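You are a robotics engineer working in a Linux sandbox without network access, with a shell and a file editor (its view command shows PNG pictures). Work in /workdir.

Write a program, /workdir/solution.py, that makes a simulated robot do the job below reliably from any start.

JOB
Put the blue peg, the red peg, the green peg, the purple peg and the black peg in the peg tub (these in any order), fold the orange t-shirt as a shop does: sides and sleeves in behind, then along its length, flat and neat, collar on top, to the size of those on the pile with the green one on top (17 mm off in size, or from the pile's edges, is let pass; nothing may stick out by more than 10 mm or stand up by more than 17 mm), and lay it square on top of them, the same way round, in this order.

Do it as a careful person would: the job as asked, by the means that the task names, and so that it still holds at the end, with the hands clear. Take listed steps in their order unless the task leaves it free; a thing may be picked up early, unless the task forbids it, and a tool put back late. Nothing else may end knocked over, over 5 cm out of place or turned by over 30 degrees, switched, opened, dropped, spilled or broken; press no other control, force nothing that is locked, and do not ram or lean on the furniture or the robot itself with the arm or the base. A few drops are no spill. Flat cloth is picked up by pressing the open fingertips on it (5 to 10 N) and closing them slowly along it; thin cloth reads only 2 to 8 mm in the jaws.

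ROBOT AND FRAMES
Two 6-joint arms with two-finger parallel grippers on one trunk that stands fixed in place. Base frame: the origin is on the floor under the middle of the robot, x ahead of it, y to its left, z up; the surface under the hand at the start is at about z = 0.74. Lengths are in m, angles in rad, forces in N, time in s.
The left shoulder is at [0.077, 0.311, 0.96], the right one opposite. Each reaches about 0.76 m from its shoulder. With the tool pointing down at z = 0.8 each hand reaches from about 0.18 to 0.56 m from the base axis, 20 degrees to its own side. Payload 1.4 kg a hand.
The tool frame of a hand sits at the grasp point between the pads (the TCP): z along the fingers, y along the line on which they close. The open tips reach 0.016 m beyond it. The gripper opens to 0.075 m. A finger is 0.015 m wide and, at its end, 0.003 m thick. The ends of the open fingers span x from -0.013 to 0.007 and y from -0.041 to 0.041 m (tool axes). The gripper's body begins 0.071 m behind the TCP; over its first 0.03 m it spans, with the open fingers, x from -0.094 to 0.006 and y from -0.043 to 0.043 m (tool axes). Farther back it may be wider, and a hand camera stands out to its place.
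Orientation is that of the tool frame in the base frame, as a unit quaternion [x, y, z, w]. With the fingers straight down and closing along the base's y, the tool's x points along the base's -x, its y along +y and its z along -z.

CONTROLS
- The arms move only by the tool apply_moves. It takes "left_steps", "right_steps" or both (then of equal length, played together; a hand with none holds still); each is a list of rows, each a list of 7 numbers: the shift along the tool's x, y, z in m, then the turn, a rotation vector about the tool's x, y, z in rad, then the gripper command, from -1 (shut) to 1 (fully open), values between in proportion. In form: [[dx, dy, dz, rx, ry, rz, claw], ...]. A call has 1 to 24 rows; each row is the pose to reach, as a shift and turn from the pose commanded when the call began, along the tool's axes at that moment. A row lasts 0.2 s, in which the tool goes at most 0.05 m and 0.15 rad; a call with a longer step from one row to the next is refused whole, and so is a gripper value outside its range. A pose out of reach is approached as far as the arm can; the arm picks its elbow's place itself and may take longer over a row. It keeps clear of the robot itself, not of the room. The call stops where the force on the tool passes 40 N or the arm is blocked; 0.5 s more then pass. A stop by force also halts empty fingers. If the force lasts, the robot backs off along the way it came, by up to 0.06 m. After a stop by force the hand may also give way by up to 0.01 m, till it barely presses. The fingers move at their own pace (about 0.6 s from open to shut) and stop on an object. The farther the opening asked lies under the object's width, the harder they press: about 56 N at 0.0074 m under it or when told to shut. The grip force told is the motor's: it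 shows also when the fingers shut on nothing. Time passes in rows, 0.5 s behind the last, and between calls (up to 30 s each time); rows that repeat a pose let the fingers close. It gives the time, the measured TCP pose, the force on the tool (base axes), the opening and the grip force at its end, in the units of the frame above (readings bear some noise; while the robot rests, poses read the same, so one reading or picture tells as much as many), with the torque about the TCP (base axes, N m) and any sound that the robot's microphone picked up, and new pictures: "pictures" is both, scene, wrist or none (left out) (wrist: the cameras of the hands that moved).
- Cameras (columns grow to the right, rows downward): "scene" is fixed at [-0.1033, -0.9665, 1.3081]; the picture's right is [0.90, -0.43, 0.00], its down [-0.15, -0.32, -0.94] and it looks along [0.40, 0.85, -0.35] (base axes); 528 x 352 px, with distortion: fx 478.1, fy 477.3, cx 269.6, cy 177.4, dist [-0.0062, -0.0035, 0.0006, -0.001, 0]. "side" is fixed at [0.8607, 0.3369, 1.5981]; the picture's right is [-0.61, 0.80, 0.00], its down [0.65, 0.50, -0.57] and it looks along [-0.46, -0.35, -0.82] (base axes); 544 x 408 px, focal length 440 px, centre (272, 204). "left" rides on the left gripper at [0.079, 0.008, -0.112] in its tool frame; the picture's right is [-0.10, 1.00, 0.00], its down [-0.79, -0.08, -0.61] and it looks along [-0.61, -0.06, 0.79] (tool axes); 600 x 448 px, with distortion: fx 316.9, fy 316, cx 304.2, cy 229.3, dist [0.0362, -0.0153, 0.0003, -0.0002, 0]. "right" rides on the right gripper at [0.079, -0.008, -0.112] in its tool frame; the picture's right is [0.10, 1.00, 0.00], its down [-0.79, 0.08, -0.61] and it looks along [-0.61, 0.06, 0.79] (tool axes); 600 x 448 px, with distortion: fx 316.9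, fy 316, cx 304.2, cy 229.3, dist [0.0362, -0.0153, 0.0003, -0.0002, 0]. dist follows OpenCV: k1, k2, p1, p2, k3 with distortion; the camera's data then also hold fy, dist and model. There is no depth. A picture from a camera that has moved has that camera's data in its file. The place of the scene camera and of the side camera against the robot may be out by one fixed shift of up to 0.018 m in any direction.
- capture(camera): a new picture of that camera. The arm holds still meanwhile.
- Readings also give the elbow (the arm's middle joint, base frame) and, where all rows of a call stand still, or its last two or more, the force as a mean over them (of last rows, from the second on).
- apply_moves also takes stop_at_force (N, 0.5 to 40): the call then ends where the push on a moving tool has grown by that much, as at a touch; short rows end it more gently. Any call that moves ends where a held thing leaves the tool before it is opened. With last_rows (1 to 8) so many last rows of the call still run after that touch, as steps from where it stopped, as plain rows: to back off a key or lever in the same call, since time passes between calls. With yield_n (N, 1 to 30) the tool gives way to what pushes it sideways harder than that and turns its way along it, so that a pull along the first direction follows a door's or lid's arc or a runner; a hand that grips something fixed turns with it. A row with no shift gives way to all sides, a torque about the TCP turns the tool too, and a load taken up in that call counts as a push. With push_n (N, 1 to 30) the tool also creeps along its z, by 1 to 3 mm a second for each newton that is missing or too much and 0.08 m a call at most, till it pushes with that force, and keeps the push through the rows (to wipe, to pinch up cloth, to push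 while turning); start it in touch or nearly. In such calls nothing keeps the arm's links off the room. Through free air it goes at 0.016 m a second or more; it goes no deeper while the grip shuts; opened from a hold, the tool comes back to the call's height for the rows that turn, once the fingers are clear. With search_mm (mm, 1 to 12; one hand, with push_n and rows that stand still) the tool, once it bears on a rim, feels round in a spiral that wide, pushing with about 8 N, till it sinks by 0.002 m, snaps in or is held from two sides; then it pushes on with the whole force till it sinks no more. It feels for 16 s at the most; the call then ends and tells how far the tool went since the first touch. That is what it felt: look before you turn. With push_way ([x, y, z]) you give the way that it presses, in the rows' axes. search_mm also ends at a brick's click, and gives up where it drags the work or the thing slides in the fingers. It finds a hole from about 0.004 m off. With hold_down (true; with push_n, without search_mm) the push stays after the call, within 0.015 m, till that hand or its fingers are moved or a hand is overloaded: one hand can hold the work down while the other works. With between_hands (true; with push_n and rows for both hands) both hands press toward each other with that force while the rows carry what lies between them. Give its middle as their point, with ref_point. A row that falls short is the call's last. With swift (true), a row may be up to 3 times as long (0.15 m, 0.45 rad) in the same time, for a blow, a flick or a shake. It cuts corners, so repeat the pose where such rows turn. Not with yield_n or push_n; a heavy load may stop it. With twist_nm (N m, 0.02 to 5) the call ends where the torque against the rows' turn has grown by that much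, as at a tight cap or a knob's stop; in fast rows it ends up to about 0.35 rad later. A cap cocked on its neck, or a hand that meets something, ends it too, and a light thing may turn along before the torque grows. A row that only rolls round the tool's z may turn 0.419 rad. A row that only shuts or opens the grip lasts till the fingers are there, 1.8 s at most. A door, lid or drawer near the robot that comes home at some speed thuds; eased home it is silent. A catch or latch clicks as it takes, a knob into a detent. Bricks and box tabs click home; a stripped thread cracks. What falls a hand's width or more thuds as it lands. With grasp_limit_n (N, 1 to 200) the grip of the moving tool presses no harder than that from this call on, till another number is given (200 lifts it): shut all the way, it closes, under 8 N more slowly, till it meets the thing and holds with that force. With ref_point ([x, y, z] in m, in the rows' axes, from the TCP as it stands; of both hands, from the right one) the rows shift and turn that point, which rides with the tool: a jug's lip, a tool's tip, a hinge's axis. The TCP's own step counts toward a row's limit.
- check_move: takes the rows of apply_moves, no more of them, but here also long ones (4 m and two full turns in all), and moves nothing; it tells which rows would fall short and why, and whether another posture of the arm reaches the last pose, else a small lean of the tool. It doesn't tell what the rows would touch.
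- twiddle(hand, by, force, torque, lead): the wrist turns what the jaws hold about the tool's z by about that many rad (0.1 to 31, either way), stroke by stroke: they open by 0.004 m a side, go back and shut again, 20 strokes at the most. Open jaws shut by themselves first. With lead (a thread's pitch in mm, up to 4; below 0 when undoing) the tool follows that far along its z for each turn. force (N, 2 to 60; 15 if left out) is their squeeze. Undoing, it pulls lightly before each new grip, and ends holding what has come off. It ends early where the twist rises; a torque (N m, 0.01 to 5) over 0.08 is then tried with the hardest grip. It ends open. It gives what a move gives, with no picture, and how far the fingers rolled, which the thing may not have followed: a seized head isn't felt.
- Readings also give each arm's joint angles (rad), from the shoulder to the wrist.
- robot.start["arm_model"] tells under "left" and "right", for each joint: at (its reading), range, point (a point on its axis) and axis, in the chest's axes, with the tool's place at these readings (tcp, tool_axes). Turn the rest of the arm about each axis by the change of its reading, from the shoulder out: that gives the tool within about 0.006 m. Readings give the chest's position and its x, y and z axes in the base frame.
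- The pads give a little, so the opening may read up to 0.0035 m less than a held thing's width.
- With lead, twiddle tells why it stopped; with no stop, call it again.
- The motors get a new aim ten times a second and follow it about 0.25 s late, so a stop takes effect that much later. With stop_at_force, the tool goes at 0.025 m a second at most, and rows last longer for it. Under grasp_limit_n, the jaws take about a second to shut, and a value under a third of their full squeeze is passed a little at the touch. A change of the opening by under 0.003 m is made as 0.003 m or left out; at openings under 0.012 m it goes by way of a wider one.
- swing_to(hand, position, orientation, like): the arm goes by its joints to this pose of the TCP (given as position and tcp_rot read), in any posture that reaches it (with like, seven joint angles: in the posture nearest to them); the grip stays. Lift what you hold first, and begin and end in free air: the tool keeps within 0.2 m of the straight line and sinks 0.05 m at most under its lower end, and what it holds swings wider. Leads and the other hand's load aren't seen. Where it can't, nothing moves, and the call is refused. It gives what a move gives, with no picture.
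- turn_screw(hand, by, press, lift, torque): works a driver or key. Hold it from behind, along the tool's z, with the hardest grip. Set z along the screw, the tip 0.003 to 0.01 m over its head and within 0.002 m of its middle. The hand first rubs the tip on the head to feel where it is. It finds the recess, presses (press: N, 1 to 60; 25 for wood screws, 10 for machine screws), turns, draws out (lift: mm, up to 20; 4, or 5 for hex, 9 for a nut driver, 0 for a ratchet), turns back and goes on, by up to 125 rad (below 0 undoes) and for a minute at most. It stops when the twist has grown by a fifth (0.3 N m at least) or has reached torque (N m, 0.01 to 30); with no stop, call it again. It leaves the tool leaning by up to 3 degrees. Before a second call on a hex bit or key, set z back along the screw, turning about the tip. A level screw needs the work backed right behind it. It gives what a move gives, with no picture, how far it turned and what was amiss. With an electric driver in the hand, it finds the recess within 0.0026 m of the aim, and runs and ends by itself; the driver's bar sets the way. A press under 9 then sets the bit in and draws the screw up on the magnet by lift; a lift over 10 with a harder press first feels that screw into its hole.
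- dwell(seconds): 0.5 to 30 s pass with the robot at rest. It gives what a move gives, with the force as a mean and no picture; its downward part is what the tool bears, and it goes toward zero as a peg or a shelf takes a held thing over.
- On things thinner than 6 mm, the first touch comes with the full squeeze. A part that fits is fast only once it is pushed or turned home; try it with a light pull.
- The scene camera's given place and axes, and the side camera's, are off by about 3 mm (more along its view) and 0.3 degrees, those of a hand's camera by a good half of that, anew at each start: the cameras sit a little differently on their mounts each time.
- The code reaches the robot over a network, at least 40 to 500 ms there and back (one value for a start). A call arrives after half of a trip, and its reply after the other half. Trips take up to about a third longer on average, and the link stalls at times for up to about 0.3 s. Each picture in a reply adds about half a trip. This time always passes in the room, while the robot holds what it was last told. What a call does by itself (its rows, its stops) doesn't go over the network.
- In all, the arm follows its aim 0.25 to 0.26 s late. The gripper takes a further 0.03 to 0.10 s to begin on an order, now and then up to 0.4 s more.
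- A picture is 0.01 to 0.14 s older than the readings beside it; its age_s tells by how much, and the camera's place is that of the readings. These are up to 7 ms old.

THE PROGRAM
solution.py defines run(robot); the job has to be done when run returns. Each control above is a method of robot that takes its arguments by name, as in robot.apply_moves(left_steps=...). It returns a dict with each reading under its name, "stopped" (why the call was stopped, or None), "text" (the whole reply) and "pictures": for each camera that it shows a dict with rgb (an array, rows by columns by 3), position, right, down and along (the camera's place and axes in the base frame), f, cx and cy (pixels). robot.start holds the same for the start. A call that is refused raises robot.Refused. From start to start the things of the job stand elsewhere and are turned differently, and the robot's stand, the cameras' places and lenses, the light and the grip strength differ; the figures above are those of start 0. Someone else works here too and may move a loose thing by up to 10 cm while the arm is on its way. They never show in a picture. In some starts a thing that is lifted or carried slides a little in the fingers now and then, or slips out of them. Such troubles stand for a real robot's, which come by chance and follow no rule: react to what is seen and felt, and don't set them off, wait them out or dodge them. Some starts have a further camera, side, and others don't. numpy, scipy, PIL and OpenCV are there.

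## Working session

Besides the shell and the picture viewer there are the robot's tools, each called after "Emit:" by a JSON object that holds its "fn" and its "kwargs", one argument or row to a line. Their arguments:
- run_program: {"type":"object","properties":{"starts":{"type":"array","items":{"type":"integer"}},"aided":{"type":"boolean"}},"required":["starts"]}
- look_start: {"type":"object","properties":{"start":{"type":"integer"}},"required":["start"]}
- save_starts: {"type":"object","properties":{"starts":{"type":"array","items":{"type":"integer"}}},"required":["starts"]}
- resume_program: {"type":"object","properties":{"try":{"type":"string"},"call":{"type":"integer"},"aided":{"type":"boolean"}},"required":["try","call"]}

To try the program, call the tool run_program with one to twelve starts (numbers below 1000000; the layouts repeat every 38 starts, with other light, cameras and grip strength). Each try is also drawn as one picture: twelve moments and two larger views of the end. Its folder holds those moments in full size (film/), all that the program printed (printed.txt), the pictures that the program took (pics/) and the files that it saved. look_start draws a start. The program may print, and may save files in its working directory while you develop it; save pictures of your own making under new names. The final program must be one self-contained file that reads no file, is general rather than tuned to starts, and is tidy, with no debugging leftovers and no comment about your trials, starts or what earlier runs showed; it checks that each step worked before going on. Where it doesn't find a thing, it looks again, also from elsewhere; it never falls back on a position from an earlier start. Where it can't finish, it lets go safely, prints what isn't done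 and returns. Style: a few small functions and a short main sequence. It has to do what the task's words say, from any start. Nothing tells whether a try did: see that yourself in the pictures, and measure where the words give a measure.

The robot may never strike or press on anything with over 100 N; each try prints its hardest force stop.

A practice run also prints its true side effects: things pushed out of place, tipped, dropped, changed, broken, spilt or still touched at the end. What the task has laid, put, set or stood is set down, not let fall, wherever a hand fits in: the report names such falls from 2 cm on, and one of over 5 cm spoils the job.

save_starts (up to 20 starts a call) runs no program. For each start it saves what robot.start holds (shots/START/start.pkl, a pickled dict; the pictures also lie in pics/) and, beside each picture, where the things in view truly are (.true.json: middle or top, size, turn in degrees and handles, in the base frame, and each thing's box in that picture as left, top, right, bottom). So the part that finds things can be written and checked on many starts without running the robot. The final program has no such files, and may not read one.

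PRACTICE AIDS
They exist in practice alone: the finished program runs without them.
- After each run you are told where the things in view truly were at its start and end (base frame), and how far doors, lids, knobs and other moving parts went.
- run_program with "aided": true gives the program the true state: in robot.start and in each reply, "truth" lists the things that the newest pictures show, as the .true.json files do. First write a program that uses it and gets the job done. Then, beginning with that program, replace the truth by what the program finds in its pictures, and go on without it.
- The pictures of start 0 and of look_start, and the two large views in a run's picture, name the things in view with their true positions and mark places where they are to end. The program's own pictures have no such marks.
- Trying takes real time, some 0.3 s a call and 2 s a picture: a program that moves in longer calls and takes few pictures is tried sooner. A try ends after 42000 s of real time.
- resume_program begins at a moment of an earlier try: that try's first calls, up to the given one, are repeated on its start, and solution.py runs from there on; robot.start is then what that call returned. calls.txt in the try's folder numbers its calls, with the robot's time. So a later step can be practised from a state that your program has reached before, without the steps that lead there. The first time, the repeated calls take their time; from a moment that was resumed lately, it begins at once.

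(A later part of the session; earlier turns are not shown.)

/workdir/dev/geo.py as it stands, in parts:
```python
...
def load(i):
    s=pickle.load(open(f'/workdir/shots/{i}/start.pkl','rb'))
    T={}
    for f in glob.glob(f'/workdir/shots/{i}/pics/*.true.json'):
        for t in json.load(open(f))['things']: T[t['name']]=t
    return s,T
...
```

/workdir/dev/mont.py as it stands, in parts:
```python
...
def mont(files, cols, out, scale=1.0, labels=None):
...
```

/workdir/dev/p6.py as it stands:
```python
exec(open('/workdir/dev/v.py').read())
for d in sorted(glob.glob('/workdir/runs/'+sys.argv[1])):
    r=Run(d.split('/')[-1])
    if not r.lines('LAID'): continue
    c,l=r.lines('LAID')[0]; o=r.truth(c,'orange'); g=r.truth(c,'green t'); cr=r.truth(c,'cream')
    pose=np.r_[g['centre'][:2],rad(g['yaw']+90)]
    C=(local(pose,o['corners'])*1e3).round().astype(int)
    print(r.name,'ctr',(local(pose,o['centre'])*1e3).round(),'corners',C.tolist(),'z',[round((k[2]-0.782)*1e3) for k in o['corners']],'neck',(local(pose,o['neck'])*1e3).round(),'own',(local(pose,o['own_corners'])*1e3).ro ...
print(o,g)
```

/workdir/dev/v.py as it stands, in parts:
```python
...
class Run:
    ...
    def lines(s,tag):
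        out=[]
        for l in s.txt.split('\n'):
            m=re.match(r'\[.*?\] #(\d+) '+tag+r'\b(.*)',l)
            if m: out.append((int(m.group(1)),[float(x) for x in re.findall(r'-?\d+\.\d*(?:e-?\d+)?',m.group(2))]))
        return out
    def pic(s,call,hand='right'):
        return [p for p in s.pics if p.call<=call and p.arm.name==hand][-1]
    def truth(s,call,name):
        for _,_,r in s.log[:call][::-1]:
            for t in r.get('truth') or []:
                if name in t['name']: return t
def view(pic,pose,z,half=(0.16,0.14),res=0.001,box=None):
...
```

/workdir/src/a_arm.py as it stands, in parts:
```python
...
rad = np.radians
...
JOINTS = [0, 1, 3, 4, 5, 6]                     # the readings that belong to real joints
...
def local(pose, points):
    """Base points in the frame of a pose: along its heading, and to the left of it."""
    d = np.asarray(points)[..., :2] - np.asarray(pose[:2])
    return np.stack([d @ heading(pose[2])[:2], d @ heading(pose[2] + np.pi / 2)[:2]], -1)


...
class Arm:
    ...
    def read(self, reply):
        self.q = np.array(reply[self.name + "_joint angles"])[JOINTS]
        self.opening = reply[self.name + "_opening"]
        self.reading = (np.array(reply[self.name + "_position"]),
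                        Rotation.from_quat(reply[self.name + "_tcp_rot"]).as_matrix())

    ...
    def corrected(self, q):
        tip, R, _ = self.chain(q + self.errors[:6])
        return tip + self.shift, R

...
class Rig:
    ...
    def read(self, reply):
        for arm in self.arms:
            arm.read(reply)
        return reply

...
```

```bash
cd /workdir; ls runs | tail -30; cat runs/019_start117/dev.txt | cut -c1-220 | tail -120
```

```text
016_start63
016_start65
016_start71
016_start72
016_start73
017_start100
017_start101
017_start103
017_start109
017_start110
017_start111
017_start76
017_start77
017_start86
017_start87
017_start93
017_start97
018_start1000
019_start116
019_start117
019_start118
019_start119
019_start123
019_start126
019_start127
019_start130
019_start136
019_start137
019_start142
019_start144
[125.7| 702] #63 grip err [-0.2 -1.3 -1.2] tilt 16 Fz 3.6 open 0.0206 grip 55.9
[129.7| 736] #66 tub [0.5942 0.2406 0.4005] [0.5945 0.2371 0.3977] err [1.9 1.6 3.8] tilt 8 Fz -2.7 open 0.0206 grip 56.2
[135.7| 780] #71 down [0.5927 0.2222 0.764 ] err [ 0.3 -1.3  5.2] tilt 15 Fz 1.2 open 0.0206 grip 56.0
[140.3| 806] #74 blue [0.3541 0.3548 0.1281] [0.3508 0.3543 0.1373]
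[146.9| 840] #77 grip err [-4.  -1.1 -4.7] tilt 15 Fz 4.6 open 0.0202 grip 56.2
[151.2| 870] #80 tub [0.5945 0.2371 0.3977] [0.5932 0.2373 0.3966] err [ 2.7 -1.8  1.2] tilt 8 Fz -2.8 open 0.0202 grip 55.8
[157.1| 911] #85 down [0.595  0.2522 0.764 ] err [-7.5  0.4 -1.6] tilt 14 Fz 0.8 open 0.0202 grip 56.1
[162.1| 942] #88 red [0.3283 0.2795 2.6755] [0.3238 0.2787 2.6356]
[168.8| 981] #91 grip err [-0.9 -0.2 -2.7] tilt 16 Fz 4.7 open 0.0203 grip 56.4
[173.3|1019] #94 tub [0.5932 0.2373 0.3966] None err [ 2.1 -0.2  2.3] tilt 8 Fz -2.6 open 0.0203 grip 55.6
[188.6|1127] #101 down [0.5929 0.2409 0.779 ] err [-1.9  0.7  1.8] tilt 15 Fz 1.1 open 0.0203 grip 56.1
[205.6|1210] #109 pile [ 0.4892 -0.531   0.5887] TRUE [0.483, -0.525] -59.0
[217.3|1265] #114 shirt [ 0.3125 -0.1336  0.0341] [0.002  0.0021 0.0125] top 0.751
[226.1|1306] #117 slide [-0.04 -0.01  0.  ] edge 0.2415 room 0.0544 0.0419 far 0.0773 0.0395
[237.8|1392] #124 touch err [1.7 1.  1.8] tilt 0 Fz 9.1 open 0.075 grip 0.1
[239.4|1496] #125 dragged [-0.0119 -0.0047 -0.0041] err [11.9  4.7  4.2] tilt 2 Fz 4.7 open 0.0749 grip 0.0
[249.3|1595] #130 shirt [ 0.2718 -0.1364  0.0059] [-0.0007  0.0072 -0.0281] top 0.750
[252.6|1612] #132 corner -1 [0.    0.166] line 0.082 off [ 0.0177 -0.0077]
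[256.1|1675] #135 touch err [-2.   0.4  2.3] tilt 4 Fz 15.8 open 0.0339 grip 0.1
[258.1|1816] #136 shut err [-2.  -0.5  2.8] tilt 4 Fz 20.7 open 0.0034 grip 14.9
[260.4|1957] #137 laid err [-3.9 -0.3 -2.7] tilt 16 Fz 2.7 open 0.0034 grip 14.3
[265.8|2087] #140 corner -1 [0.3444 0.2615] line 0.088 off [-0.013  -0.0013]
[271.2|2151] #145 touch err [-10.3   2.7  -1.9] tilt 5 Fz 8.5 open 0.0334 grip 0.2
[273.2|2268] #146 shut err [-9.7 -4.8 -0. ] tilt 4 Fz 5.8 open 0.003 grip 9.3
[277.7|2520] #147 laid err [-2.2  1.5 -1.6] tilt 33 Fz 1.6 open 0.003 grip 8.5
[289.6|2659] #152 shirt [ 0.2686 -0.12   -0.0597] [-0.0032  0.0164 -0.0656] top 0.764
[289.6|2659] #152 slide [ 0.   -0.09  0.  ] edge 0.2415 room 0.0646 0.0876 far 0.0505 0.0004
[298.2|2919] #157 touch err [0.5 2.1 0.3] tilt 1 Fz 7.9 open 0.0749 grip 0.1
[300.7|3138] #158 dragged [-0.0014 -0.0076 -0.0019] err [1.3 7.6 2. ] tilt 1 Fz 5.0 open 0.0749 grip 0.0
[310.3|3291] #163 shirt [ 0.2677 -0.1859 -0.0956] [-0.0009  0.024  -0.0359] top 0.761
[310.3|3291] #163 right edge off [ 0.0056 -0.0045]
[314.8|3314] #165 corner 1 [0.    0.166] line 0.0784 off [ 0.0118 -0.007 ]
[319.9|3373] #170 touch err [2.2 1.  3.7] tilt 4 Fz 10.9 open 0.0344 grip 0.0
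[321.9|3520] #171 shut err [ 3.9 10.9  5.4] tilt 2 Fz 6.4 open 0.003 grip 16.6
[324.2|3666] #172 laid err [-3.3 -2.3 -1.5] tilt 14 Fz 2.2 open 0.003 grip 15.7
[330.1|3798] #175 corner 1 [0.3444 0.2615] line 0.0909 off [-0.0193 -0.022 ]
[335.5|3921] #180 touch err [2.6 3.8 2.9] tilt 25 Fz 10.8 open 0.0334 grip 0.1
[337.6|4069] #181 shut err [ 4.3 13.8  5.4] tilt 27 Fz 5.4 open 0.0026 grip 12.6
[341.6|4228] #182 laid err [2.6 1.8 0.6] tilt 18 Fz 0.0 open 0.0026 grip 12.6
[352.0|4287] #187 shirt [ 0.2538 -0.1985 -0.0425] [-0.0139 -0.0125  0.0531] top 0.767
[352.0|4287] saved strip call 187
[352.0|4287] #187 slide [0. 0. 0.] edge 0.2415 room 0.0982 0.0982 far 0.0003 0.0003
[362.4|4310] #191 shirt [ 0.2544 -0.1985 -0.0456] [ 0.0006 -0.0001 -0.0031] top 0.767
[362.4|4310] #191 strip [0.0871 0.0863 0.0828 0.0777 0.0768] [0.0909 0.0902 0.09   0.0921 0.0956] length [-0.0007  0.4536]
[365.8|4319] #193 grip right [ 0.0071 -0.0665] offset [0.0096 0.0033 0.    ]
[369.9|4329] #195 grip left [0.0033 0.0679] offset [ 0.0121 -0.0138  0.    ]
[374.9|4487] #199 touch err [-9.   0.1  5.5] tilt 25 Fz 37.2 open 0.0338 grip 0.0
[374.9|4492] #200 touch err [ 1.9 -3.9  9.6] tilt 26 Fz 12.7 open 0.0338 grip 0.3
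[376.2|4527] STOPPED 202 stopped in row 2 (right hand): the force on the tool passed its limit at 50 N (the reading
[377.9|4573] #204 shut err [-0.4 -0.   0.5] tilt 26 Fz 6.4 open 0.0325 grip 0.0
[377.9|4578] #205 shut err [ 0.8  0.4 -0. ] tilt 27 Fz 2.4 open 0.0238 grip 0.1
[380.8|4638] #207 RETRY the shirt could not be pinched
[396.6|4678] #213 shirt [ 0.2369 -0.2015 -0.0394] [-0.0169 -0.0031  0.0031] top 0.765
[396.6|4678] #213 strip [0.0854 0.0852 0.0831 0.0786 0.0799] [0.0873 0.0908 0.0925 0.0943 0.0946] length [-0.004   0.4575]
[400.2|4687] #215 grip right [ 0.0075 -0.065 ] offset [0.0109 0.0042 0.    ]
[404.5|4696] SHORT 216  row 17 (row 17: the arm would meet the robot's body; short by 0.005 m and 0.0 rad)
[405.4|4699] #218 grip left [-0.0021  0.0646] offset [ 0.0186 -0.0152  0.    ]
[409.5|4772] STOPPED 221 stopped in row 5 (right hand): the force on the tool passed its limit at 43 N (the reading
[411.1|4819] #223 touch err [0.9 0.3 0.8] tilt 32 Fz 6.5 open 0.0346 grip 0.0
[411.1|4823] #224 touch err [ 0.3 -0.7  0.6] tilt 26 Fz 2.7 open 0.0346 grip 0.2
[414.3|4968] #226 shut err [ 6.1  7.2 10.2] tilt 33 Fz 23.6 open 0.0035 grip 56.2
[414.3|4974] #227 shut err [-3.6 -7.  10.5] tilt 26 Fz 8.7 open 0.0032 grip 56.0
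[416.5|5043] #229 carried True err [0.3 1.8 1.4] tilt 29 Fz -1.2 open 0.0034 grip 56.0
[416.5|5049] #230 carried True err [-2.  -2.5 -5.2] tilt 28 Fz -3.0 open 0.003 grip 56.6
[420.2|5178] #232 carried True err [-1.8  0.7 -1.6] tilt 30 Fz -3.5 open 0.0034 grip 55.9
[420.2|5188] #233 carried True err [ 0.7 -2.1  4. ] tilt 32 Fz -2.3 open 0.003 grip 56.1
[424.5|5359] #235 carried True err [ 1.3  2.9 -0.6] tilt 26 Fz -0.2 open 0.0032 grip 56.2
[424.5|5364] #236 carried True err [4.5 0.2 0.9] tilt 40 Fz -0.3 open 0.003 grip 56.1
[424.5|5376] #238 base [ 0.0014 -0.0045] 0.1203 top 0.882
[427.6|5444] #239 carried True err [0.3 3.5 2.3] tilt 28 Fz 0.2 open 0.0032 grip 56.0
[427.6|5448] #240 carried True err [ 0.9 -1.9  2.4] tilt 46 Fz 0.8 open 0.003 grip 55.9
[438.3|5567] #247 packet [ 0.4317 -0.2217  0.0662] [0.2299 0.2007] fit [0.2129 0.1867] 0.0021 TRUE [0.412, -0.22]  top 0.775
[439.5|5570] #249 packet [ 0.4284 -0.2245  0.0756] [0.2298 0.2022] fit [0.2132 0.1861] 0.0024 TRUE [0.412, -0.22]  top 0.775
[439.5|5570] saved packet call 249
[452.7|5618] #255 touch err [-4.9 -1.3 -5.4] tilt 1 Fz 8.0 open 0.075 grip 0.1
[462.0|6029] #257 dragged [0.0005 0.0123 0.0038] err [ -0.7 -12.3  -3.7] tilt 2 Fz 6.7 open 0.0749 grip 0.1
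[465.2|6082] #260 packet [ 0.3428 -0.0229  3.1527] [0.2347 0.1955] fit [0.2144 0.1814] 0.0007 TRUE [0.357, -0.017]  top 0.774
[476.4|6114] #267 pile [ 0.4907 -0.5308  0.5875] TRUE [0.483, -0.525] -59.0
[484.7|6137] #272 touch err [-1.   0.7 -5.5] tilt 0 Fz 12.9 open 0.0747 grip 0.0
[491.8|6175] #274 dragged [-0.004   0.0095 -0.0005] err [ 4.  -9.6  0.5] tilt 2 Fz 8.2 open 0.0746 grip 0.1
[507.9|6219] #281 pile [ 0.3912 -0.2329  0.0509] TRUE [0.392, -0.234] -89.0
[512.6|6231] #283 probe left [ 0.0108 -0.0131]
[519.8|6250] #286 probe right [0.0056 0.005 ]
[519.8|6250] saved near call 286
[527.4|6270] #289 packet [ 0.3436 -0.0256  3.156 ] [0.2335 0.1905] fit [0.2137 0.1802] 0.0009 TRUE [0.357, -0.017]  top 0.774
[529.9|6279] #291 grip right [-0.1131  0.0677] offset [-0.0042  0.0137  0.    ]
[534.8|6293] #293 grip left [-0.1165 -0.0692] offset [-0.0052  0.0005  0.    ]
[538.7|6410] #296 touch err [0.2 2.2 8.5] tilt 25 Fz 10.7 open 0.0419 grip 0.1
[538.7|6415] #297 touch err [ 1.5 -1.4  7.1] tilt 26 Fz 8.9 open 0.0419 grip 0.4
[541.3|6549] #299 shut err [13.7  3.5 11.4] tilt 26 Fz 8.1 open 0.0066 grip 31.9
[541.3|6559] #300 shut err [16.3 -4.1  9.3] tilt 27 Fz 7.0 open 0.0064 grip 35.0
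[543.1|6652] #302 carried True err [10.8  5.2 -0.4] tilt 30 Fz 1.3 open 0.0062 grip 31.1
[543.1|6657] #303 carried True err [11.6 -2.1 -0.8] tilt 30 Fz 0.8 open 0.0062 grip 34.1
[547.1|6806] #305 carried True err [ 2.   2.7 -0.4] tilt 31 Fz -3.2 open 0.0062 grip 30.6
[547.1|6810] #306 carried True err [ 2.2 -2.1 -3.8] tilt 31 Fz -2.3 open 0.0062 grip 33.7
[547.1|6815] #307 far 0.04
[552.8|6986] #308 carried True err [-0.4  4.2 -0.8] tilt 32 Fz 2.0 open 0.0062 grip 29.5
[552.8|6994] #309 carried True err [ 0.2 -1.4  0.8] tilt 53 Fz -1.6 open 0.0061 grip 33.0
[557.7|7272] #311 carried True err [4.6 2.  3. ] tilt 33 Fz 0.3 open 0.0062 grip 30.4
[557.7|7288] #312 carried True err [11.8 -3.5 -0.2] tilt 35 Fz 2.2 open 0.0062 grip 33.8
[560.8|7544] #316 down err [ 3.5 -1.4  0.3] tilt 34 Fz 0.7 open 0.0062 grip 33.7
[560.8|7544] #316 down err [ 0.8 -0.1  0.8] tilt 33 Fz 0.6 open 0.0062 grip 30.3
[574.0|7670] #321 packet [ 0.3707 -0.2227  0.1425] [0.2272 0.2119] fit [0.2167 0.1913] 0.0022 TRUE [0.366, -0.228]  top 0.809
[574.0|7670] #321 LAID [-0.0199  0.0113] 5.2493 [0.2272 0.2119]
[574.0|7670] saved laid call 321
[574.0|7670] #321 home [ 0.0842 -0.3026] -30.7407
[574.0|7670] #321 push -1.5708 [-0.0195  0.0945] [ 0.3912 -0.2329  0.0509] to [ 0.4305 -0.4323  0.3569] of 18 18
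[590.7|7814] #328 pushed err [-0.8 -3.2  7.8] tilt 32 Fz 0.8 open 0.075 grip 0.1
[600.0|7841] #333 packet [ 0.4149 -0.4361  0.3071] [0.2207 0.205 ] fit [0.2123 0.1879] 0.0024 TRUE [0.407, -0.446]  top 0.809
[600.0|7841] #333 home [ 0.0436 -0.1132] -16.0649
[600.0|7842] #333 push -1.5708 [-0.0195  0.0945] [ 0.4149 -0.4361  0.3071] to [ 0.4603 -0.547   0.4871] of 11 11
[608.7|7900] #337 pushed err [-4.5 -0.2 -0.6] tilt 45 Fz 3.1 open 0.0747 grip 0.1
[613.4|7917] #341 packet [ 0.463  -0.5483  0.4146] [0.2205 0.2082] fit [0.2104 0.1835] 0.0027 TRUE [0.454, -0.557]  top 0.809
[613.4|7917] #341 home [0.0323 0.0048] -9.9041
[613.4|7917] #341 push 0.0 [-0.1145 -0.039 ] [ 0.463  -0.5483  0.4146] to [ 0.4954 -0.5326  0.5226] of 4 4
[621.7|7953] #344 pushed err [-0.5 -1.8  4.7] tilt 30 Fz 2.3 open 0.0747 grip 0.0
[627.9|7976] #348 packet [ 0.5    -0.53    0.5373] [0.2214 0.2086] fit [0.2107 0.1843] 0.0032 TRUE [0.491, -0.54]  top 0.809
[627.9|7976] #348 home [-0.0084  0.0041] -2.8713
[627.9|7976] #348 NOT DONE ['lay it square on the pile'] the shirt measures [0.227 0.212] m and lies up to 0.028 m off the pile's edges
[631.2|7985] FINISHED
```

```bash
cd /workdir; (time python dev/p10.py '01[79]*') 2>&1 | tail -50; python dev/p6.py '01[79]*' | cut -c1-330
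```

```text
           turn   pick    lay   grip  hover  touch   shut   open  probe    cal    hem  neck0 pileerr
017_100    -0.9   -2.3   -3.7   -1.4   -1.0   -0.6   -0.3    0.1   -4.1   -2.9   -2.0   -3.2   -1.0
017_101     5.5    1.5   -2.3   -0.8   -0.1    2.4    2.4   -1.0   -2.2   -1.5   -0.7   -2.3    1.2
017_103     7.0    2.0   -1.2   -1.2    2.0    1.0    0.9   -1.5   -1.5   -0.3   -0.2   -0.1    0.9
017_109    -5.7   -0.8    3.6   -4.1    3.2    0.3   -0.2   -0.3    0.8    0.1    1.9    1.0    1.6
017_110    10.9    5.4    4.9   -3.0    5.1    2.1    2.9   -0.7    1.7   -0.3   -2.2    7.2    1.2
017_111     6.9    2.8    0.0   -1.5    2.5    2.1    1.6   -0.1   -1.4   -1.3   -1.3   -0.6    1.9
017_77     -1.2    0.2   -5.1    0.2   -2.2    1.5    2.2   -0.7   -4.0   -1.1   -4.7    1.4    1.3
017_86     -3.7   -3.0    1.0   -4.0    3.0   -1.7   -2.3    0.0   -1.7    0.2    0.7    2.7    1.2
017_87     -1.8    2.8   -2.4   -0.6    4.7   -1.6   -1.3    0.1   -1.8   -2.3    0.8    5.8    1.5
017_93     -1.6   -0.7    0.1   -4.2    2.4    1.6    1.2   -0.6   -1.7   -2.4    2.1    1.7   -0.3
017_97     15.1    5.1    3.4   -1.2    8.9   -1.8   -2.6   -1.0    1.6    2.6    2.4   -0.3    1.6
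019_116    -3.0    0.1   -2.1   -0.4    0.7   -0.6   -0.5   -0.1   -1.7    0.2   -1.0   -1.0    1.5
019_117     3.9   -2.0   -1.6   -1.4    0.4   -0.5   -1.1    0.1   -2.2   -2.0   -1.0  -12.7    0.9
019_118     5.6    4.2   -2.4    0.2    1.2    1.9    3.4   -0.4   -1.5   -1.1   -2.7    2.4    1.0
019_123    -6.4   -5.5    0.3   -1.9   -2.6   -1.0   -1.3   -0.3   -5.2   -5.9   -1.9    0.8   -3.0
019_126    -2.3   -2.5   -1.4   -1.9    0.9   -0.3   -1.8   -0.1   -4.7   -1.7   -0.3   -1.3   -1.5
019_127    -9.1  -10.3   -0.4   -2.0   -2.2   -3.4   -6.1    0.9   -5.0   -2.6   -3.7    3.7   -0.6
019_130    -5.4   -0.9   -2.3   -0.6    2.6   -2.0   -2.6    0.0   -1.1    0.3    0.8   -2.3    0.9
019_136    -9.9   -5.0    1.8   -4.1    0.8   -0.1   -1.7    0.2    1.2    0.8    0.4   -3.7    1.7
019_137    -0.3    3.6   -1.4    0.3    4.3   -0.3   -0.7   -1.0   -0.5   -1.3    1.0    4.2    0.9
019_142    -4.8   -0.7   -0.3   -0.8    2.0   -2.1   -1.8    0.1    0.8   -0.7    1.3    5.8    0.6
mean       -0.1   -0.3   -0.6   -1.6    1.8   -0.1   -0.5   -0.3   -1.6   -1.1   -0.5    0.4    0.6
sd          6.4    3.8    2.4    1.4    2.7    1.6    2.2    0.5    2.1    1.7    1.9    4.2    1.2
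corr       1.00   0.79   0.19   0.26   0.54   0.48   0.53  -0.66   0.33   0.32   0.01  -0.04   0.35
('pick',) [0.33 1.35] loo sd 4.48
('pick', 'lay') [0.49 1.33 0.31] loo sd 4.64
('pick', 'lay', 'cal') [ 0.28  1.37  0.37 -0.23] loo sd 4.87
('pick', 'lay', 'probe') [-1.36  1.72  1.06 -1.47] loo sd 4.18
('pick', 'lay', 'hem') [ 0.22  1.42  0.62 -0.96] loo sd 4.52
('pick', 'lay', 'hover') [ 1.61  1.56  0.6  -0.51] loo sd 5.05
('pick', 'lay', 'cal', 'probe') [-1.38  1.75  1.2   1.   -2.21] loo sd 4.11
('pick', 'lay', 'cal', 'open') [-0.49  1.11  0.34 -0.17 -2.55] loo sd 5.00
('pick', 'lay', 'cal', 'neck0') [ 0.36  1.52  0.6  -0.5  -0.46] loo sd 5.09
('grip', 'hover', 'shut', 'lay', 'probe') [-0.02  2.21  1.53  1.67  1.43 -1.5 ] loo sd 4.96
('grip', 'hover', 'shut', 'lay', 'cal') [ 2.73  2.04  0.93  1.41  0.9  -0.05] loo sd 5.70
('pick', 'lay', 'cal', 'pileerr') [ 1.56  1.46  0.29  0.32 -1.08] loo sd 5.13

real	0m48.602s
user	0m41.225s
sys	0m2.669s
017_100 ctr [-4.  2.] corners [[-104, -80], [89, -92], [102, 96], [-96, 89]] z [26, 8, 10, 11] neck [105.   6.] own [[105, 30], [84, -59], [41, 32], [49, -52]] cream [1. 4.] seen [0. 9.]
017_101 ctr [9. 3.] corners [[-81, -78], [111, -87], [100, 107], [-97, 80]] z [29, 8, 10, 9] neck [114.  18.] own [[103, 40], [109, -57], [59, 53], [62, -51]] cream [-2. -1.] seen [ 3. -2.]
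017_103 ctr [-2.  5.] corners [[-92, -81], [109, -77], [94, 108], [-105, 81]] z [11, 15, 1, 15] neck [109.  22.] own [[95, 37], [99, -41], [48, 60], [32, -35]] cream [-2. -1.] seen [3. 6.]
017_109 ctr [-3. -2.] corners [[-88, -81], [99, -90], [105, 79], [-103, 75]] z [22, 18, 16, 11] neck [91. -5.] own [[63, 16], [71, -76], [39, 48], [43, -59]] cream [-1.  3.] seen [-2. -1.]
017_110 ctr [2. 3.] corners [[-76, -87], [122, -76], [96, 89], [-104, 70]] z [9, 16, 9, 17] neck [110.  10.] own [[70, 36], [117, -21], [54, 53], [39, -42]] cream [-1.  1.] seen [7. 0.]
017_111 ctr [4. 5.] corners [[106, -78], [95, 108], [-103, 77], [-84, -82]] z [5, 6, 19, 20] neck [107.  19.] own [[98, 34], [99, -44], [56, 52], [50, -45]] cream [-1. -2.] seen [8. 5.]
017_77 ctr [-9. -3.] corners [[95, -96], [111, 70], [-100, 91], [-108, -83]] z [17, 11, 13, 25] neck [107.  -9.] own [[86, 8], [88, -65], [20, 47], [16, -59]] cream [-1.  1.] seen [ 0. -5.]
017_86 ctr [-8. 11.] corners [[-101, -76], [98, -82], [101, 103], [-116, 86]] z [16, 9, 9, 11] neck [105.  14.] own [[75, 58], [90, -58], [39, 50], [55, -47]] cream [0. 1.] seen [-2. 11.]
017_87 ctr [8. 1.] corners [[97, -107], [105, 107], [-95, 81], [-95, -78]] z [12, 15, 13, 26] neck [116. -12.] own [[104, 59], [109, -62], [55, 47], [77, -28]] cream [-2.  2.] seen [12.  4.]
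017_93 ctr [5. 2.] corners [[101, -103], [100, 103], [-95, 81], [-88, -79]] z [9, 8, 16, 17] neck [114.  -5.] own [[93, 39], [96, -49], [70, 34], [67, -32]] cream [ 1. -6.] seen [5. 2.]
017_97 ctr [-1. 10.] corners [[-82, -77], [109, -66], [89, 116], [-105, 76]] z [14, 9, 2, 13] neck [105.  39.] own [[90, 57], [105, -55], [51, 69], [50, -36]] cream [-1. -1.] seen [5. 4.]
019_116 ctr [ 4. -3.] corners [[-94, -87], [113, -88], [107, 94], [-96, 77]] z [18, 19, 14, 8] neck [117.  -2.] own [[102, 36], [97, -47], [42, 61], [53, -57]] cream [-1.  2.] seen [8. 0.]
019_117 ctr [-1. -2.] corners [[-97, -89], [93, -110], [79, 110], [-100, 71]] z [11, -6, -7, 12] neck [102.  28.] own [[115, 32], [104, -70], [23, 65], [39, -50]] cream [2. 7.] seen [-20.  11.]
019_118 ctr [ 5. -6.] corners [[-86, -98], [113, -85], [101, 90], [-96, 75]] z [17, 24, 15, 18] neck [112.   1.] own [[102, 21], [114, -61], [31, 52], [45, -61]] cream [-1.  2.] seen [ 6. -5.]
019_123 ctr [-6. -3.] corners [[-104, -82], [83, -109], [93, 94], [-103, 85]] z [22, 25, 8, 12] neck [103. -16.] own [[97, 49], [89, -71], [45, 40], [35, -67]] cream [2. 9.] seen [-4. -2.]
019_126 ctr [-7.  3.] corners [[-104, -83], [99, -93], [103, 96], [-108, 88]] z [22, 9, 7, 14] neck [109.   7.] own [[83, 44], [80, -30], [38, 49], [43, -56]] cream [1. 6.] seen [-5.  6.]
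019_127 ctr [ 3. -2.] corners [[108, -96], [112, 74], [-95, 81], [-92, -82]] z [4, 7, 7, 27] neck [113. -26.] own [[97, 69], [90, -42], [40, 60], [60, -61]] cream [-1. -4.] seen [7. 3.]
019_130 ctr [-1. -2.] corners [[100, -92], [105, 83], [-96, 84], [-104, -78]] z [9, 17, 14, 17] neck [105.  -3.] own [[102, 15], [91, -32], [54, 52], [19, -59]] cream [-1.  3.] seen [-5.  6.]
019_136 ctr [-2. -8.] corners [[102, -109], [121, 78], [-91, 83], [-88, -84]] z [-6, 6, 11, 21] neck [119. -20.] own [[89, 39], [58, -50], [38, 31], [68, -60]] cream [-1.  4.] seen [-2. -3.]
019_137 ctr [-19.   1.] corners [[-107, -85], [83, -89], [87, 86], [-118, 86]] z [26, 1, 5, 15] neck [93.  5.] own [[72, 15], [75, -38], [34, 54], [7, -57]] cream [2. 6.] seen [-12.   4.]
019_142 ctr [-12.  -8.] corners [[-109, -84], [97, -106], [95, 64], [-106, 80]] z [26, 22, 11, 12] neck [ 99. -27.] own [[80, 46], [97, -63], [34, 59], [12, -62]] cream [1. 7.] seen [-7. -8.]
{'name': 'orange t-shirt', 'centre': [0.377, -0.244, 0.794], 'corners': [[0.292, -0.332, 0.808], [0.499, -0.325, 0.804], [0.473, -0.157, 0.793], [0.272, -0.17, 0.794]], 'top_z': 0.814, 'own_corners': [[0.461, -0.177, 0.789], [0.493, -0.283, 0.787], [0.413, -0.171, 0.796], [0.409, -0.294, 0.797]], 'lies_open': 0.27, 'neck': [0.49
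```

```bash
cd /workdir; cat > dev/p11.py <<'EOF'
exec(open('/workdir/dev/v.py').read())
A=[];N=[]
for d in sorted(glob.glob('/workdir/runs/'+sys.argv[1])):
    r=Run(d.split('/')[-1])
    if not r.lines('LAID') or r.name in sys.argv[2:]: continue
    c,l=r.lines('LAID')[0]; pc=r.lines('probe')[-1][0]; dn=[k for k,v in r.lines('down') if pc<k<c][-1]
    kc,pk=[(k,v) for k,v in r.lines('packet') if pc<k<c-8][-1]; o0=r.truth(kc,'orange'); pile=np.array([v for k,v in r.lines('pile') if k<c][-1][:3])
    g0=r.truth(dn,'green t'); P=np.r_[g0['centre'][:2],rad(g0['yaw']+90)]; o=r.truth(dn,'orange')
    def st(o,P):
        C=local(P,o['corners']); f=C[C[:,0].argsort()[:2]].mean(0); own=local(P,o['own_corners'])
        return np.array([local(P,o['neck'])-f,own[:2].mean(0)-f,own[2:].mean(0)-f,f,local(P,o['centre'])])*1e3
    a,b=st(o0,pk[:3]),st(o,P); a[:,1]*=-1
    g=[v for k,v in r.lines('grip (?:right|left)') if pc<k<c][-2:]
    sh=[v for k,v in r.lines('shut') if pc<k<c][-2:]; to=[v for k,v in r.lines('touch') if pc<k<c][-2:]
    pr={h:r.lines('probe '+h)[-1][1] for h in('right','left')}
    def q(k,h): return np.array([x for _,_,x in r.log[:k] if 'left_opening' in x][-1][h+'_joint angles'])[JOINTS]
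    ks=[k for k,v in r.lines('shut') if pc<k<c][-2]; kt=[k for k,v in r.lines('touch') if pc<k<c][-2]
    S,T=([local(pk[:3],r.arms[h].corrected(q(k,h))[0])*1e3 for h in('right','left')] for k in(ks,kt)); E=[local(pile,r.arms[h].corrected(q(dn,h))[0])*1e3 for h in('right','left')]
    A.append([*(b-a)[:3,1],*(b-a)[:3,0],b[0,0]+b[3,0],b[3,0],b[3,1],b[4,0],b[4,1],T[1][0]-T[0][0],S[1][0]-S[0][0],E[0][0]-E[1][0],(pr['right'][0]-pr['left'][0])*1e3,(g[0][2]-g[1][2])*1e3,(sh[0][0]+sh[1][0])/2,(g[0][2]+g[1][2])*500,(pr['right'][0]+pr['left'][0])*500,(E[0][0]+E[1][0])/2,(E[0][1]+E[1][1])/2,(pr['right'][1]+pr['left'][1])*500,pk[3]*1e3,a[0,0],(sh[0][2]-sh[1][2])]); N.append(r.name)
A=np.array(A); T='neckv hemv slvv necku hemu slvu NECK FOLD foldv ctru ctrv touch pick lay probe hover shutc hovc probc layc layv probv len n0 dz'.split()
print('        ',' '.join(t.rjust(5) for t in T))
for n,a in zip(N,A): print(n.ljust(8),' '.join('%5.0f'%x for x in a))
print('mean    ',' '.join('%5.1f'%x for x in A.mean(0))); print('sd      ',' '.join('%5.1f'%x for x in A.std(0)))
pickle.dump((A,T,N),open('/tmp/A11.pkl','wb'))
EOF
python dev/p11.py '01[79]*'; cat > dev/fit.py <<'EOF'
import pickle,numpy as np,sys,itertools
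A,T,N=pickle.load(open('/tmp/A11.pkl','rb'))
def fit(y,k):
    Y=A[:,T.index(y)]; X=np.c_[np.ones(len(A)),A[:,[T.index(x) for x in k]]]; w=np.linalg.lstsq(X,Y,rcond=None)[0]; H=X@np.linalg.pinv(X); e=(Y-X@w)/(1-H.diagonal())
    return np.sqrt((e**2).mean()),k,w.round(2)
for y in sys.argv[2:]:
    V=sys.argv[1].split(',')
    R=sorted((fit(y,k) for n in range(0,5) for k in itertools.combinations(V,n)),key=lambda r:r[0])
    print(y,'sd %.1f'%A[:,T.index(y)].std())
    for r in R[:4]: print('   %.1f'%r[0],r[1],r[2])
EOF
python dev/fit.py touch,pick,lay,probe,hover,dz neckv hemv slvv; python dev/fit.py shutc,hovc,probc,layc,len,n0 necku hemu NECK FOLD ctru;  python dev/fit.py layv,probv,pick,lay,probe foldv ctrv
```

```text
         neckv  hemv  slvv necku  hemu  slvu  NECK  FOLD foldv  ctru  ctrv touch  pick   lay probe hover shutc  hovc probc  layc  layv probv   len    n0    dz
017_100     -3   -16    -7   -17   -34     3   104   -76     2    -3     1    -7    -6   -10   -10    -3     9    -7     6   -68    -6    -7   221   197    -4
017_101     12    -6     8   -14   -23     9   115   -72    -1    10     2     3     3    -5    -5    -0    14    -2     4   -70    -3    -5   218   201     0
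017_103     15   -10     4    -9   -25     4   111   -81    -2     1     4     4     5    -3    -4     5    10   -10     0   -76     3     2   226   201     1
017_109    -17   -26    -9   -28   -66     3    96   -77    -1    -0    -5    -1    -2     8     2     8    10    -5    -1   -73    -1    -2   226   201     1
017_110     34    10    19   -13   -27    10   109   -75   -12     2     3    10    12    11     4    12    10    -8     4   -68    -7    -2   231   197    10
017_111     17    -8     4   -13   -30    10   106   -77    -2     5     5     8     7     0    -3     6    12    -7     2   -71    -0    -2   222   196     2
017_77      -6   -18    -3   -14   -35    -9   105   -81     2    -7    -3    -1     0   -13   -11    -6    10   -10     4   -71    -1    -0   224   200     5
017_86      -9    -8   -11   -16   -31     3   118   -76     1     1     4    -6    -7     3    -4     7    12    -7     0   -76    -6    -5   235   209    -4
017_87      -1     5    12    -8   -27    26   115   -75     1     9     2     6     7    -6    -4    11    13    -9     0   -71     1    -2   220   197    -0
017_93      -4   -10    -2   -18   -30    15   113   -75    -1     6     2    -0    -2     0    -4     6    11    -4     3   -66    -2    -4   226   206    -2
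017_97      41    11    26   -14   -32    12   105   -74    -3     1    10    13    11     8     4    20    13   -10     0   -70    -3    -4   217   194    -4
019_116     -3     7    -2    -8   -29    12   121   -78    -8     7    -5    -0     0    -5    -4     2    15    -6     2   -75    -8    -3   223   207    -1
019_117     13     2    12    -7   -27     9   102   -79    -6    -0    -1    -3    -5    -4    -5     1    15    -5     8   -73    -9    -4   234   188     2
019_118     13    -7     3   -12   -29     2   111   -70   -10     5    -6     7    11    -6    -4     3    13    -9     3   -69   -11    -4   220   193    -0
019_123    -18   -13   -14   -24   -34    -2   103   -76     3    -3    -5   -13   -13     1   -12    -6     7    -1     8   -68   -16    -9   222   203    -1
019_126     -7    -1     2   -13   -23     4   115   -82     1    -2     0    -3    -6    -3   -12     2     9    -5     7   -75   -10    -4   235   210    -3
019_127    -23     4     2   -12   -29    10   112   -77     1     3    -2   -17   -24    -1   -12    -5    12    -3     7   -71   -10    -4   226   201    -4
019_130    -13    -4    -9   -17   -25     1   108   -78    -0     2    -3    -1    -2    -5    -2     6    12    -5    -3   -79    -6    -3   223   202    -6
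019_136    -33   -11   -10     2   -37    23   119   -79    -5    -1    -9    -8   -12     4     3     2    14   -12     0   -77    -5    -2   234   196    -5
019_137      8    -3     6   -17   -40     3    98   -84    -6   -11    -2    10     9    -3    -1    10     6    -7     5   -72   -13    -7   225   200    -5
019_142    -12   -12    -5   -15   -28     1   102   -87    -4    -8   -10    -2    -2    -1     2     5    11    -6     0   -79    -7    -3   226   203    -1
mean       0.1  -5.3   1.2 -13.6 -31.5   7.0 109.0 -77.5  -2.4   0.7  -0.8  -0.1  -0.7  -1.5  -4.0   4.1  11.3  -6.5   2.9 -72.3  -5.7  -3.6 225.3 200.2  -0.9
sd        17.9   9.4  10.0   6.0   8.8   7.7   6.6   3.7   3.9   5.3   4.8   7.5   8.8   5.8   5.0   6.2   2.4   2.7   3.0   3.7   4.7   2.3   5.3   5.2   3.6
neckv sd 17.9
   10.9 ('touch', 'lay', 'probe') [-5.    2.5   1.05 -1.72]
   11.4 ('pick', 'lay', 'probe') [-3.21  2.08  1.31 -1.7 ]
   11.6 ('touch',) [0.24 1.97]
   11.6 ('touch', 'lay', 'probe', 'hover') [-2.44  2.72  1.2  -1.59 -0.45]
hemv sd 9.4
   9.3 ('probe', 'hover') [-13.04  -0.78   1.13]
   9.4 ('hover',) [-8.02  0.66]
   9.7 ('touch', 'pick') [-6.45  2.49 -1.78]
   9.9 () [-5.34]
slvv sd 10.0
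   8.1 ('touch', 'pick', 'dz') [ 0.61  3.46 -2.33  1.  ]
   8.3 ('touch', 'pick', 'probe', 'dz') [-1.11  3.82 -2.51 -0.41  1.  ]
   8.5 ('touch', 'pick') [ 0.33  2.57 -1.42]
   8.5 ('touch', 'pick', 'hover', 'dz') [ 0.56  3.44 -2.32  0.01  1.  ]
necku sd 6.0
   3.9 ('shutc', 'hovc', 'probc', 'layc') [-78.25   1.48  -1.38   1.15  -0.49]
   4.2 ('shutc', 'hovc', 'probc') [-42.37   1.54  -1.38   0.83]
   4.3 ('shutc', 'hovc', 'probc', 'n0') [-75.95   1.66  -1.5    0.94   0.16]
   4.3 ('shutc', 'hovc', 'probc', 'len') [-80.46   1.53  -1.31   0.76   0.17]
hemu sd 8.8
   9.1 ('shutc',) [-41.77   0.91]
   9.2 ('shutc', 'n0') [-88.21   1.05   0.22]
   9.2 () [-31.47]
   9.3 ('shutc', 'hovc') [-40.72   0.95   0.24]
NECK sd 6.6
   4.7 ('shutc', 'hovc', 'layc', 'n0') [-74.     2.07  -0.91   0.62   0.99]
   5.0 ('shutc', 'hovc', 'n0') [-73.15   1.77  -0.64   0.79]
   5.1 ('shutc', 'n0') [-51.51   1.83   0.7 ]
   5.1 ('shutc', 'hovc', 'probc', 'n0') [-119.53    2.12   -1.13    0.88    0.97]
FOLD sd 3.7
   2.7 ('shutc', 'probc', 'layc') [-20.26   0.71  -0.42   0.89]
   2.8 ('shutc', 'hovc', 'probc', 'layc') [-18.45   0.72   0.23  -0.51   0.89]
   2.9 ('shutc', 'layc') [-34.87   0.81   0.72]
   2.9 ('shutc', 'probc', 'layc', 'n0') [-31.76   0.77  -0.41   0.92   0.07]
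ctru sd 5.3
   3.7 ('shutc', 'probc', 'layc', 'n0') [-12.61   1.74  -0.44   0.95   0.32]
   3.8 ('shutc', 'layc', 'n0') [-29.8    1.85   0.78   0.33]
   3.8 ('shutc', 'layc', 'len', 'n0') [-0.84  1.81  0.68 -0.17  0.35]
   3.9 ('shutc', 'hovc', 'probc', 'layc') [48.41  1.5   0.63 -0.71  0.81]
foldv sd 3.9
   2.0 ('layv', 'probv', 'pick', 'probe') [-3.27  0.77 -1.01 -0.19 -0.4 ]
   2.5 ('layv', 'probv', 'pick', 'lay') [-2.73  0.79 -1.22 -0.29 -0.23]
   2.5 ('layv', 'probv', 'probe') [-4.02  0.68 -0.93 -0.56]
   2.6 ('layv', 'probv', 'lay', 'probe') [-4.01  0.68 -0.88  0.11 -0.65]
ctrv sd 4.8
   4.2 ('layv', 'pick', 'lay', 'probe') [-0.62  0.48  0.37  0.63 -0.94]
   4.4 ('layv', 'probv') [-0.32  0.91 -1.33]
   4.6 ('layv', 'probv', 'pick') [-0.72  0.82 -1.33  0.14]
   4.7 ('layv',) [1.68 0.43]
```

```bash
cd /workdir; cat dev/p7.py; python dev/p7.py '01[79]*' | tail -40
```

```text
exec(open('/workdir/dev/v.py').read())
rows={}
for d in sorted(glob.glob('/workdir/runs/'+sys.argv[1])):
    r=Run(d.split('/')[-1]); L=r.txt.split('\n'); kind=None; n=0; pk=False
    for i,l in enumerate(L):
        m=re.match(r'\[.*?\] #(\d+) (\w+)(.*)',l)
        if not m: continue
        c,tag,rest=int(m.group(1)),m.group(2),m.group(3); v=[float(x) for x in re.findall(r'-?\d+\.\d*(?:e-?\d+)?',rest)]
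        if tag=='packet': pk=True
        if tag=='corner': kind='hemcorner' if v[0]<0.1 else 'sleeve'; n=0
        if tag=='grip' and 'offset' in rest: kind='fold' if pk else 'hem'; n=0; T={}
        if tag in('slide','packet','pile'): kind=None
        if kind and tag in('touch','shut'):
            hand='left' if kind in('hem','fold') and n%2 else 'right'; n+=1
            a=r.arms[hand]; x=[x for _,_,x in r.log[:c] if 'left_opening' in x][-1]; q=np.array(x[hand+'_joint angles'])[JOINTS]; p,R=a.corrected(q); J=a.chain(q)[2]
            key=kind+' '+hand
            if tag=='touch': rows.setdefault(key,[]).append([r.name,a.span(p),1/(J**2/STIFFNESS).sum(),(p[2]-TABLE)*1e3,v[2],v[3]])
            else: rows[key][-1]+=[(p[2]-TABLE)*1e3,v[3],v[4]*1e3]
for k,R in rows.items():
    R=[x for x in R if len(x)==9]; A=np.array([x[1:] for x in R]); print(k,len(R),'span kz z errz F | z F open'); print('  mean',A.mean(0).round(2),'\n  sd  ',A.std(0).round(2))
    for x in sorted(R,key=lambda x:-max(x[5],x[7]))[:5]: print('   hi',x[0],np.round(x[1:],2))
    for x in sorted(R,key=lambda x:x[8])[:4]: print('   thin',x[0],np.round(x[1:],2))
   thin 019_126 [   0.21 1193.36    5.35    4.5    30.2     7.51   22.2     2.5 ]
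   thin 019_137 [  0.25 845.52   0.79  -0.1   18.7    2.51  14.1    2.9 ]
   thin 017_100 [  0.28 767.4    3.79   3.    16.     4.67  12.5    3.  ]
   thin 019_123 [  0.27 764.78   2.55   1.7   16.3    3.7   13.1    3.  ]
hem left 24 span kz z errz F | z F open
  mean [  0.51 220.14   8.19   6.8    9.87   9.52   7.59   4.8 ] 
  sd   [ 0.02 21.32  2.11  2.22  2.08  2.02  1.53  3.99]
   hi 017_100 [  0.48 236.33   9.59   8.7   13.1   10.36   8.     4.3 ]
   hi 019_117 [  0.5  208.81  10.44   9.6   12.7   13.16   2.4   23.8 ]
   hi 017_86 [  0.48 242.5    9.1    8.2   12.6   10.6    8.6    3.7 ]
   hi 019_127 [  0.52 201.77   7.98   7.1   11.8    9.71   8.8    4.3 ]
   hi 017_101 [  0.49 244.65   8.97   8.2   11.7   10.47   9.4    4.5 ]
   thin 017_77 [  0.48 271.2    6.25   5.4   10.1    7.79   7.3    2.9 ]
   thin 017_110 [  0.46 260.39   2.73   1.9    9.6    3.64   8.2    3.1 ]
   thin 017_103 [  0.51 211.37   5.69   4.9   10.8    7.76   7.3    3.2 ]
   thin 019_117 [  0.5  205.4   13.49   0.6    2.7   11.39   8.7    3.2 ]
fold right 21 span kz z errz F | z F open
  mean [  0.45 326.04   6.72   5.86  10.42   9.31   7.47   6.12] 
  sd   [ 0.03 42.61  2.68  2.69  1.57  2.51  1.32  0.8 ]
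   hi 017_77 [  0.43 342.02  12.99  12.1   13.6   15.84  10.3    6.5 ]
   hi 017_109 [  0.39 419.6    8.99   8.2   13.2   10.77  10.2    5.9 ]
   hi 019_116 [  0.44 344.42   9.15   8.3   13.1   11.16   7.8    6.9 ]
   hi 019_127 [  0.39 399.3    6.35   5.4   12.8    9.42   9.4    6.1 ]
   hi 017_110 [  0.51 254.83  10.08   9.2   11.3   12.41   8.7    6.2 ]
   thin 019_136 [  0.41 372.53   5.8    5.     9.     8.09   5.7    4.6 ]
   thin 019_137 [  0.47 284.54   2.69   1.8    8.4    5.05   6.2    4.6 ]
   thin 017_97 [  0.43 334.9    2.51   1.6   10.1    5.47   6.1    4.8 ]
   thin 017_103 [  0.43 343.32   6.97   6.1   11.1    8.88   7.6    5.  ]
fold left 21 span kz z errz F | z F open
  mean [  0.47 287.32   7.85   6.98  10.44  10.2    7.49   6.82] 
  sd   [ 0.02 34.08  2.57  2.57  1.87  2.25  1.22  1.1 ]
   hi 019_127 [  0.5  219.49  12.85  12.    13.7   13.87   7.5    4.1 ]
   hi 019_136 [  0.47 234.09  11.8   10.9   13.3   12.99   6.     4.  ]
   hi 019_126 [  0.44 310.95   6.71   5.8   12.8    9.98   8.6    6.7 ]
   hi 017_77 [  0.44 340.36   8.27   7.4   12.1   10.44   7.8    8.3 ]
   hi 017_93 [  0.48 282.52   8.98   8.1   12.1   11.57   9.     8.  ]
   thin 019_136 [  0.47 234.09  11.8   10.9   13.3   12.99   6.     4.  ]
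   thin 019_127 [  0.5  219.49  12.85  12.    13.7   13.87   7.5    4.1 ]
   thin 019_130 [  0.45 312.24   9.03   8.1    9.    10.65   7.5    6.1 ]
   thin 017_87 [  0.5  256.13   8.98   8.1   11.    11.23   8.     6.4 ]
```

```bash
cd /workdir; for d in runs/017_* runs/019_*; do echo -n "$d "; grep -B1 "LAID" $d/dev.txt | head -1 | grep -o "top .*" | tr '\n' ' '; grep -B1 "saved packet" $d/dev.txt | head -1 | grep -o "top .*" | tr '\n' ' '; grep packet $d/dev.txt | tail -1 | grep -o "top .*"; done; ls runs/019_start116 runs/019_start116/film; cat dev/v1.py
```

```text
runs/017_start100 top 0.815 top 0.815
runs/017_start101 top 0.816 top 0.816
runs/017_start103 top 0.814 top 0.814
runs/017_start109 top 0.820 top 0.819
runs/017_start110 top 0.820 top 0.820
runs/017_start111 top 0.821 top 0.821
runs/017_start76 runs/017_start77 top 0.813 top 0.813
runs/017_start86 top 0.811 top 0.811
runs/017_start87 top 0.815 top 0.815
runs/017_start93 top 0.817 top 0.816
runs/017_start97 top 0.817 top 0.817
runs/019_start116 top 0.813 top 0.777 top 0.813
runs/019_start117 top 0.809 top 0.775 top 0.809
runs/019_start118 top 0.813 top 0.777 top 0.813
runs/019_start119 runs/019_start123 top 0.816 top 0.783 top 0.815
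runs/019_start126 top 0.813 top 0.776 top 0.813
runs/019_start127 top 0.817 top 0.776 top 0.817
runs/019_start130 top 0.819 top 0.782 top 0.819
runs/019_start136 top 0.823 top 0.787 top 0.823
runs/019_start137 top 0.818 top 0.780 top 0.819
runs/019_start142 top 0.814 top 0.774 top 0.814
runs/019_start144 top 0.784
runs/019_start116:
calls.txt
dev.txt
film
film.png
laid.pkl
log.pkl
near.pkl
packet.pkl
pics
printed.txt
s01_shirt.jpg
s02_shirt.jpg
s03_shirt.jpg
s04_shirt.jpg
s05_shirt.jpg
s06_shirt.jpg
s07_shirt.jpg
s08_shirt.jpg
s09_shirt.jpg
s10_shirt.jpg
s11_shirt.jpg
s12_shirt.jpg
s13_touch.jpg
s14_touch.jpg
s15_shut.jpg
s16_shut.jpg
s17_carried.jpg
s18_carried.jpg
s19_carried.jpg
s20_carried.jpg
s21_carried.jpg
s22_carried.jpg
s23_base.jpg
s24_carried.jpg
s25_carried.jpg
s26_packet.jpg
s27_packet.jpg
s28_packet.jpg
s29_touch.jpg
s30_touch.jpg
s31_shut.jpg
s32_shut.jpg
s33_carried.jpg
s34_carried.jpg
s35_carried.jpg
s36_carried.jpg
s37_carried.jpg
s38_carried.jpg
s39_carried.jpg
s40_carried.jpg
s41_packet.jpg
s42_pushed.jpg
s43_packet.jpg
s44_pushed.jpg
s45_packet.jpg
s46_pushed.jpg
s47_packet.jpg
solution.py
strip.pkl

runs/019_start116/film:
00_0s.png
01_23s.png
02_65s.png
03_88s.png
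04_112s.png
05_140s.png
06_196s.png
07_251s.png
08_318s.png
09_395s.png
10_552s.png
11_629s.png
exec(open('/workdir/dev/v.py').read())
F=[];L=[]
for d in sys.argv[1:]:
    r=Run(d); P=r.lines('packet'); laid=r.lines('LAID')
    if not laid: continue
    pile=[v for c,v in r.lines('pile') if c<laid[0][0]][-1][:3]; before=[x for x in P if x[0]<laid[0][0]][-1]
    F+=[view(r.pic(P[0][0]),P[0][1][:3],0.752,box=(0.229,0.189)),view(r.pic(before[0]),before[1][:3],0.752,box=(0.229,0.189)),view(r.pic(laid[0][0]),pile,0.792,box=(0.229,0.189))]
    L+=[r.name+' folded',r.name+' turned',r.name+' laid']
mont(F,6,'/workdir/dev/a.png',1,L)
```

```bash
cd /workdir; cat > dev/v3.py <<'EOF'
exec(open('/workdir/dev/v.py').read())
F=[];L=[]
for d in sorted(glob.glob('/workdir/runs/'+sys.argv[1])):
    r=Run(d.split('/')[-1]); laid=r.lines('LAID')
    if not laid: continue
    pile=[v for c,v in r.lines('pile') if c<laid[0][0]][-1][:3]
    F+=[view(r.pic(laid[0][0]),pile,0.797,box=(0.229,0.189),res=0.0008,half=(0.145,0.125))]; L+=[r.name+' %.3f'%r.truth(laid[0][0],'orange')['top_z']]
mont(F,5,'/workdir/dev/a.png',1,L)
EOF
python dev/v3.py '019*'
```

```text
(no output)
```

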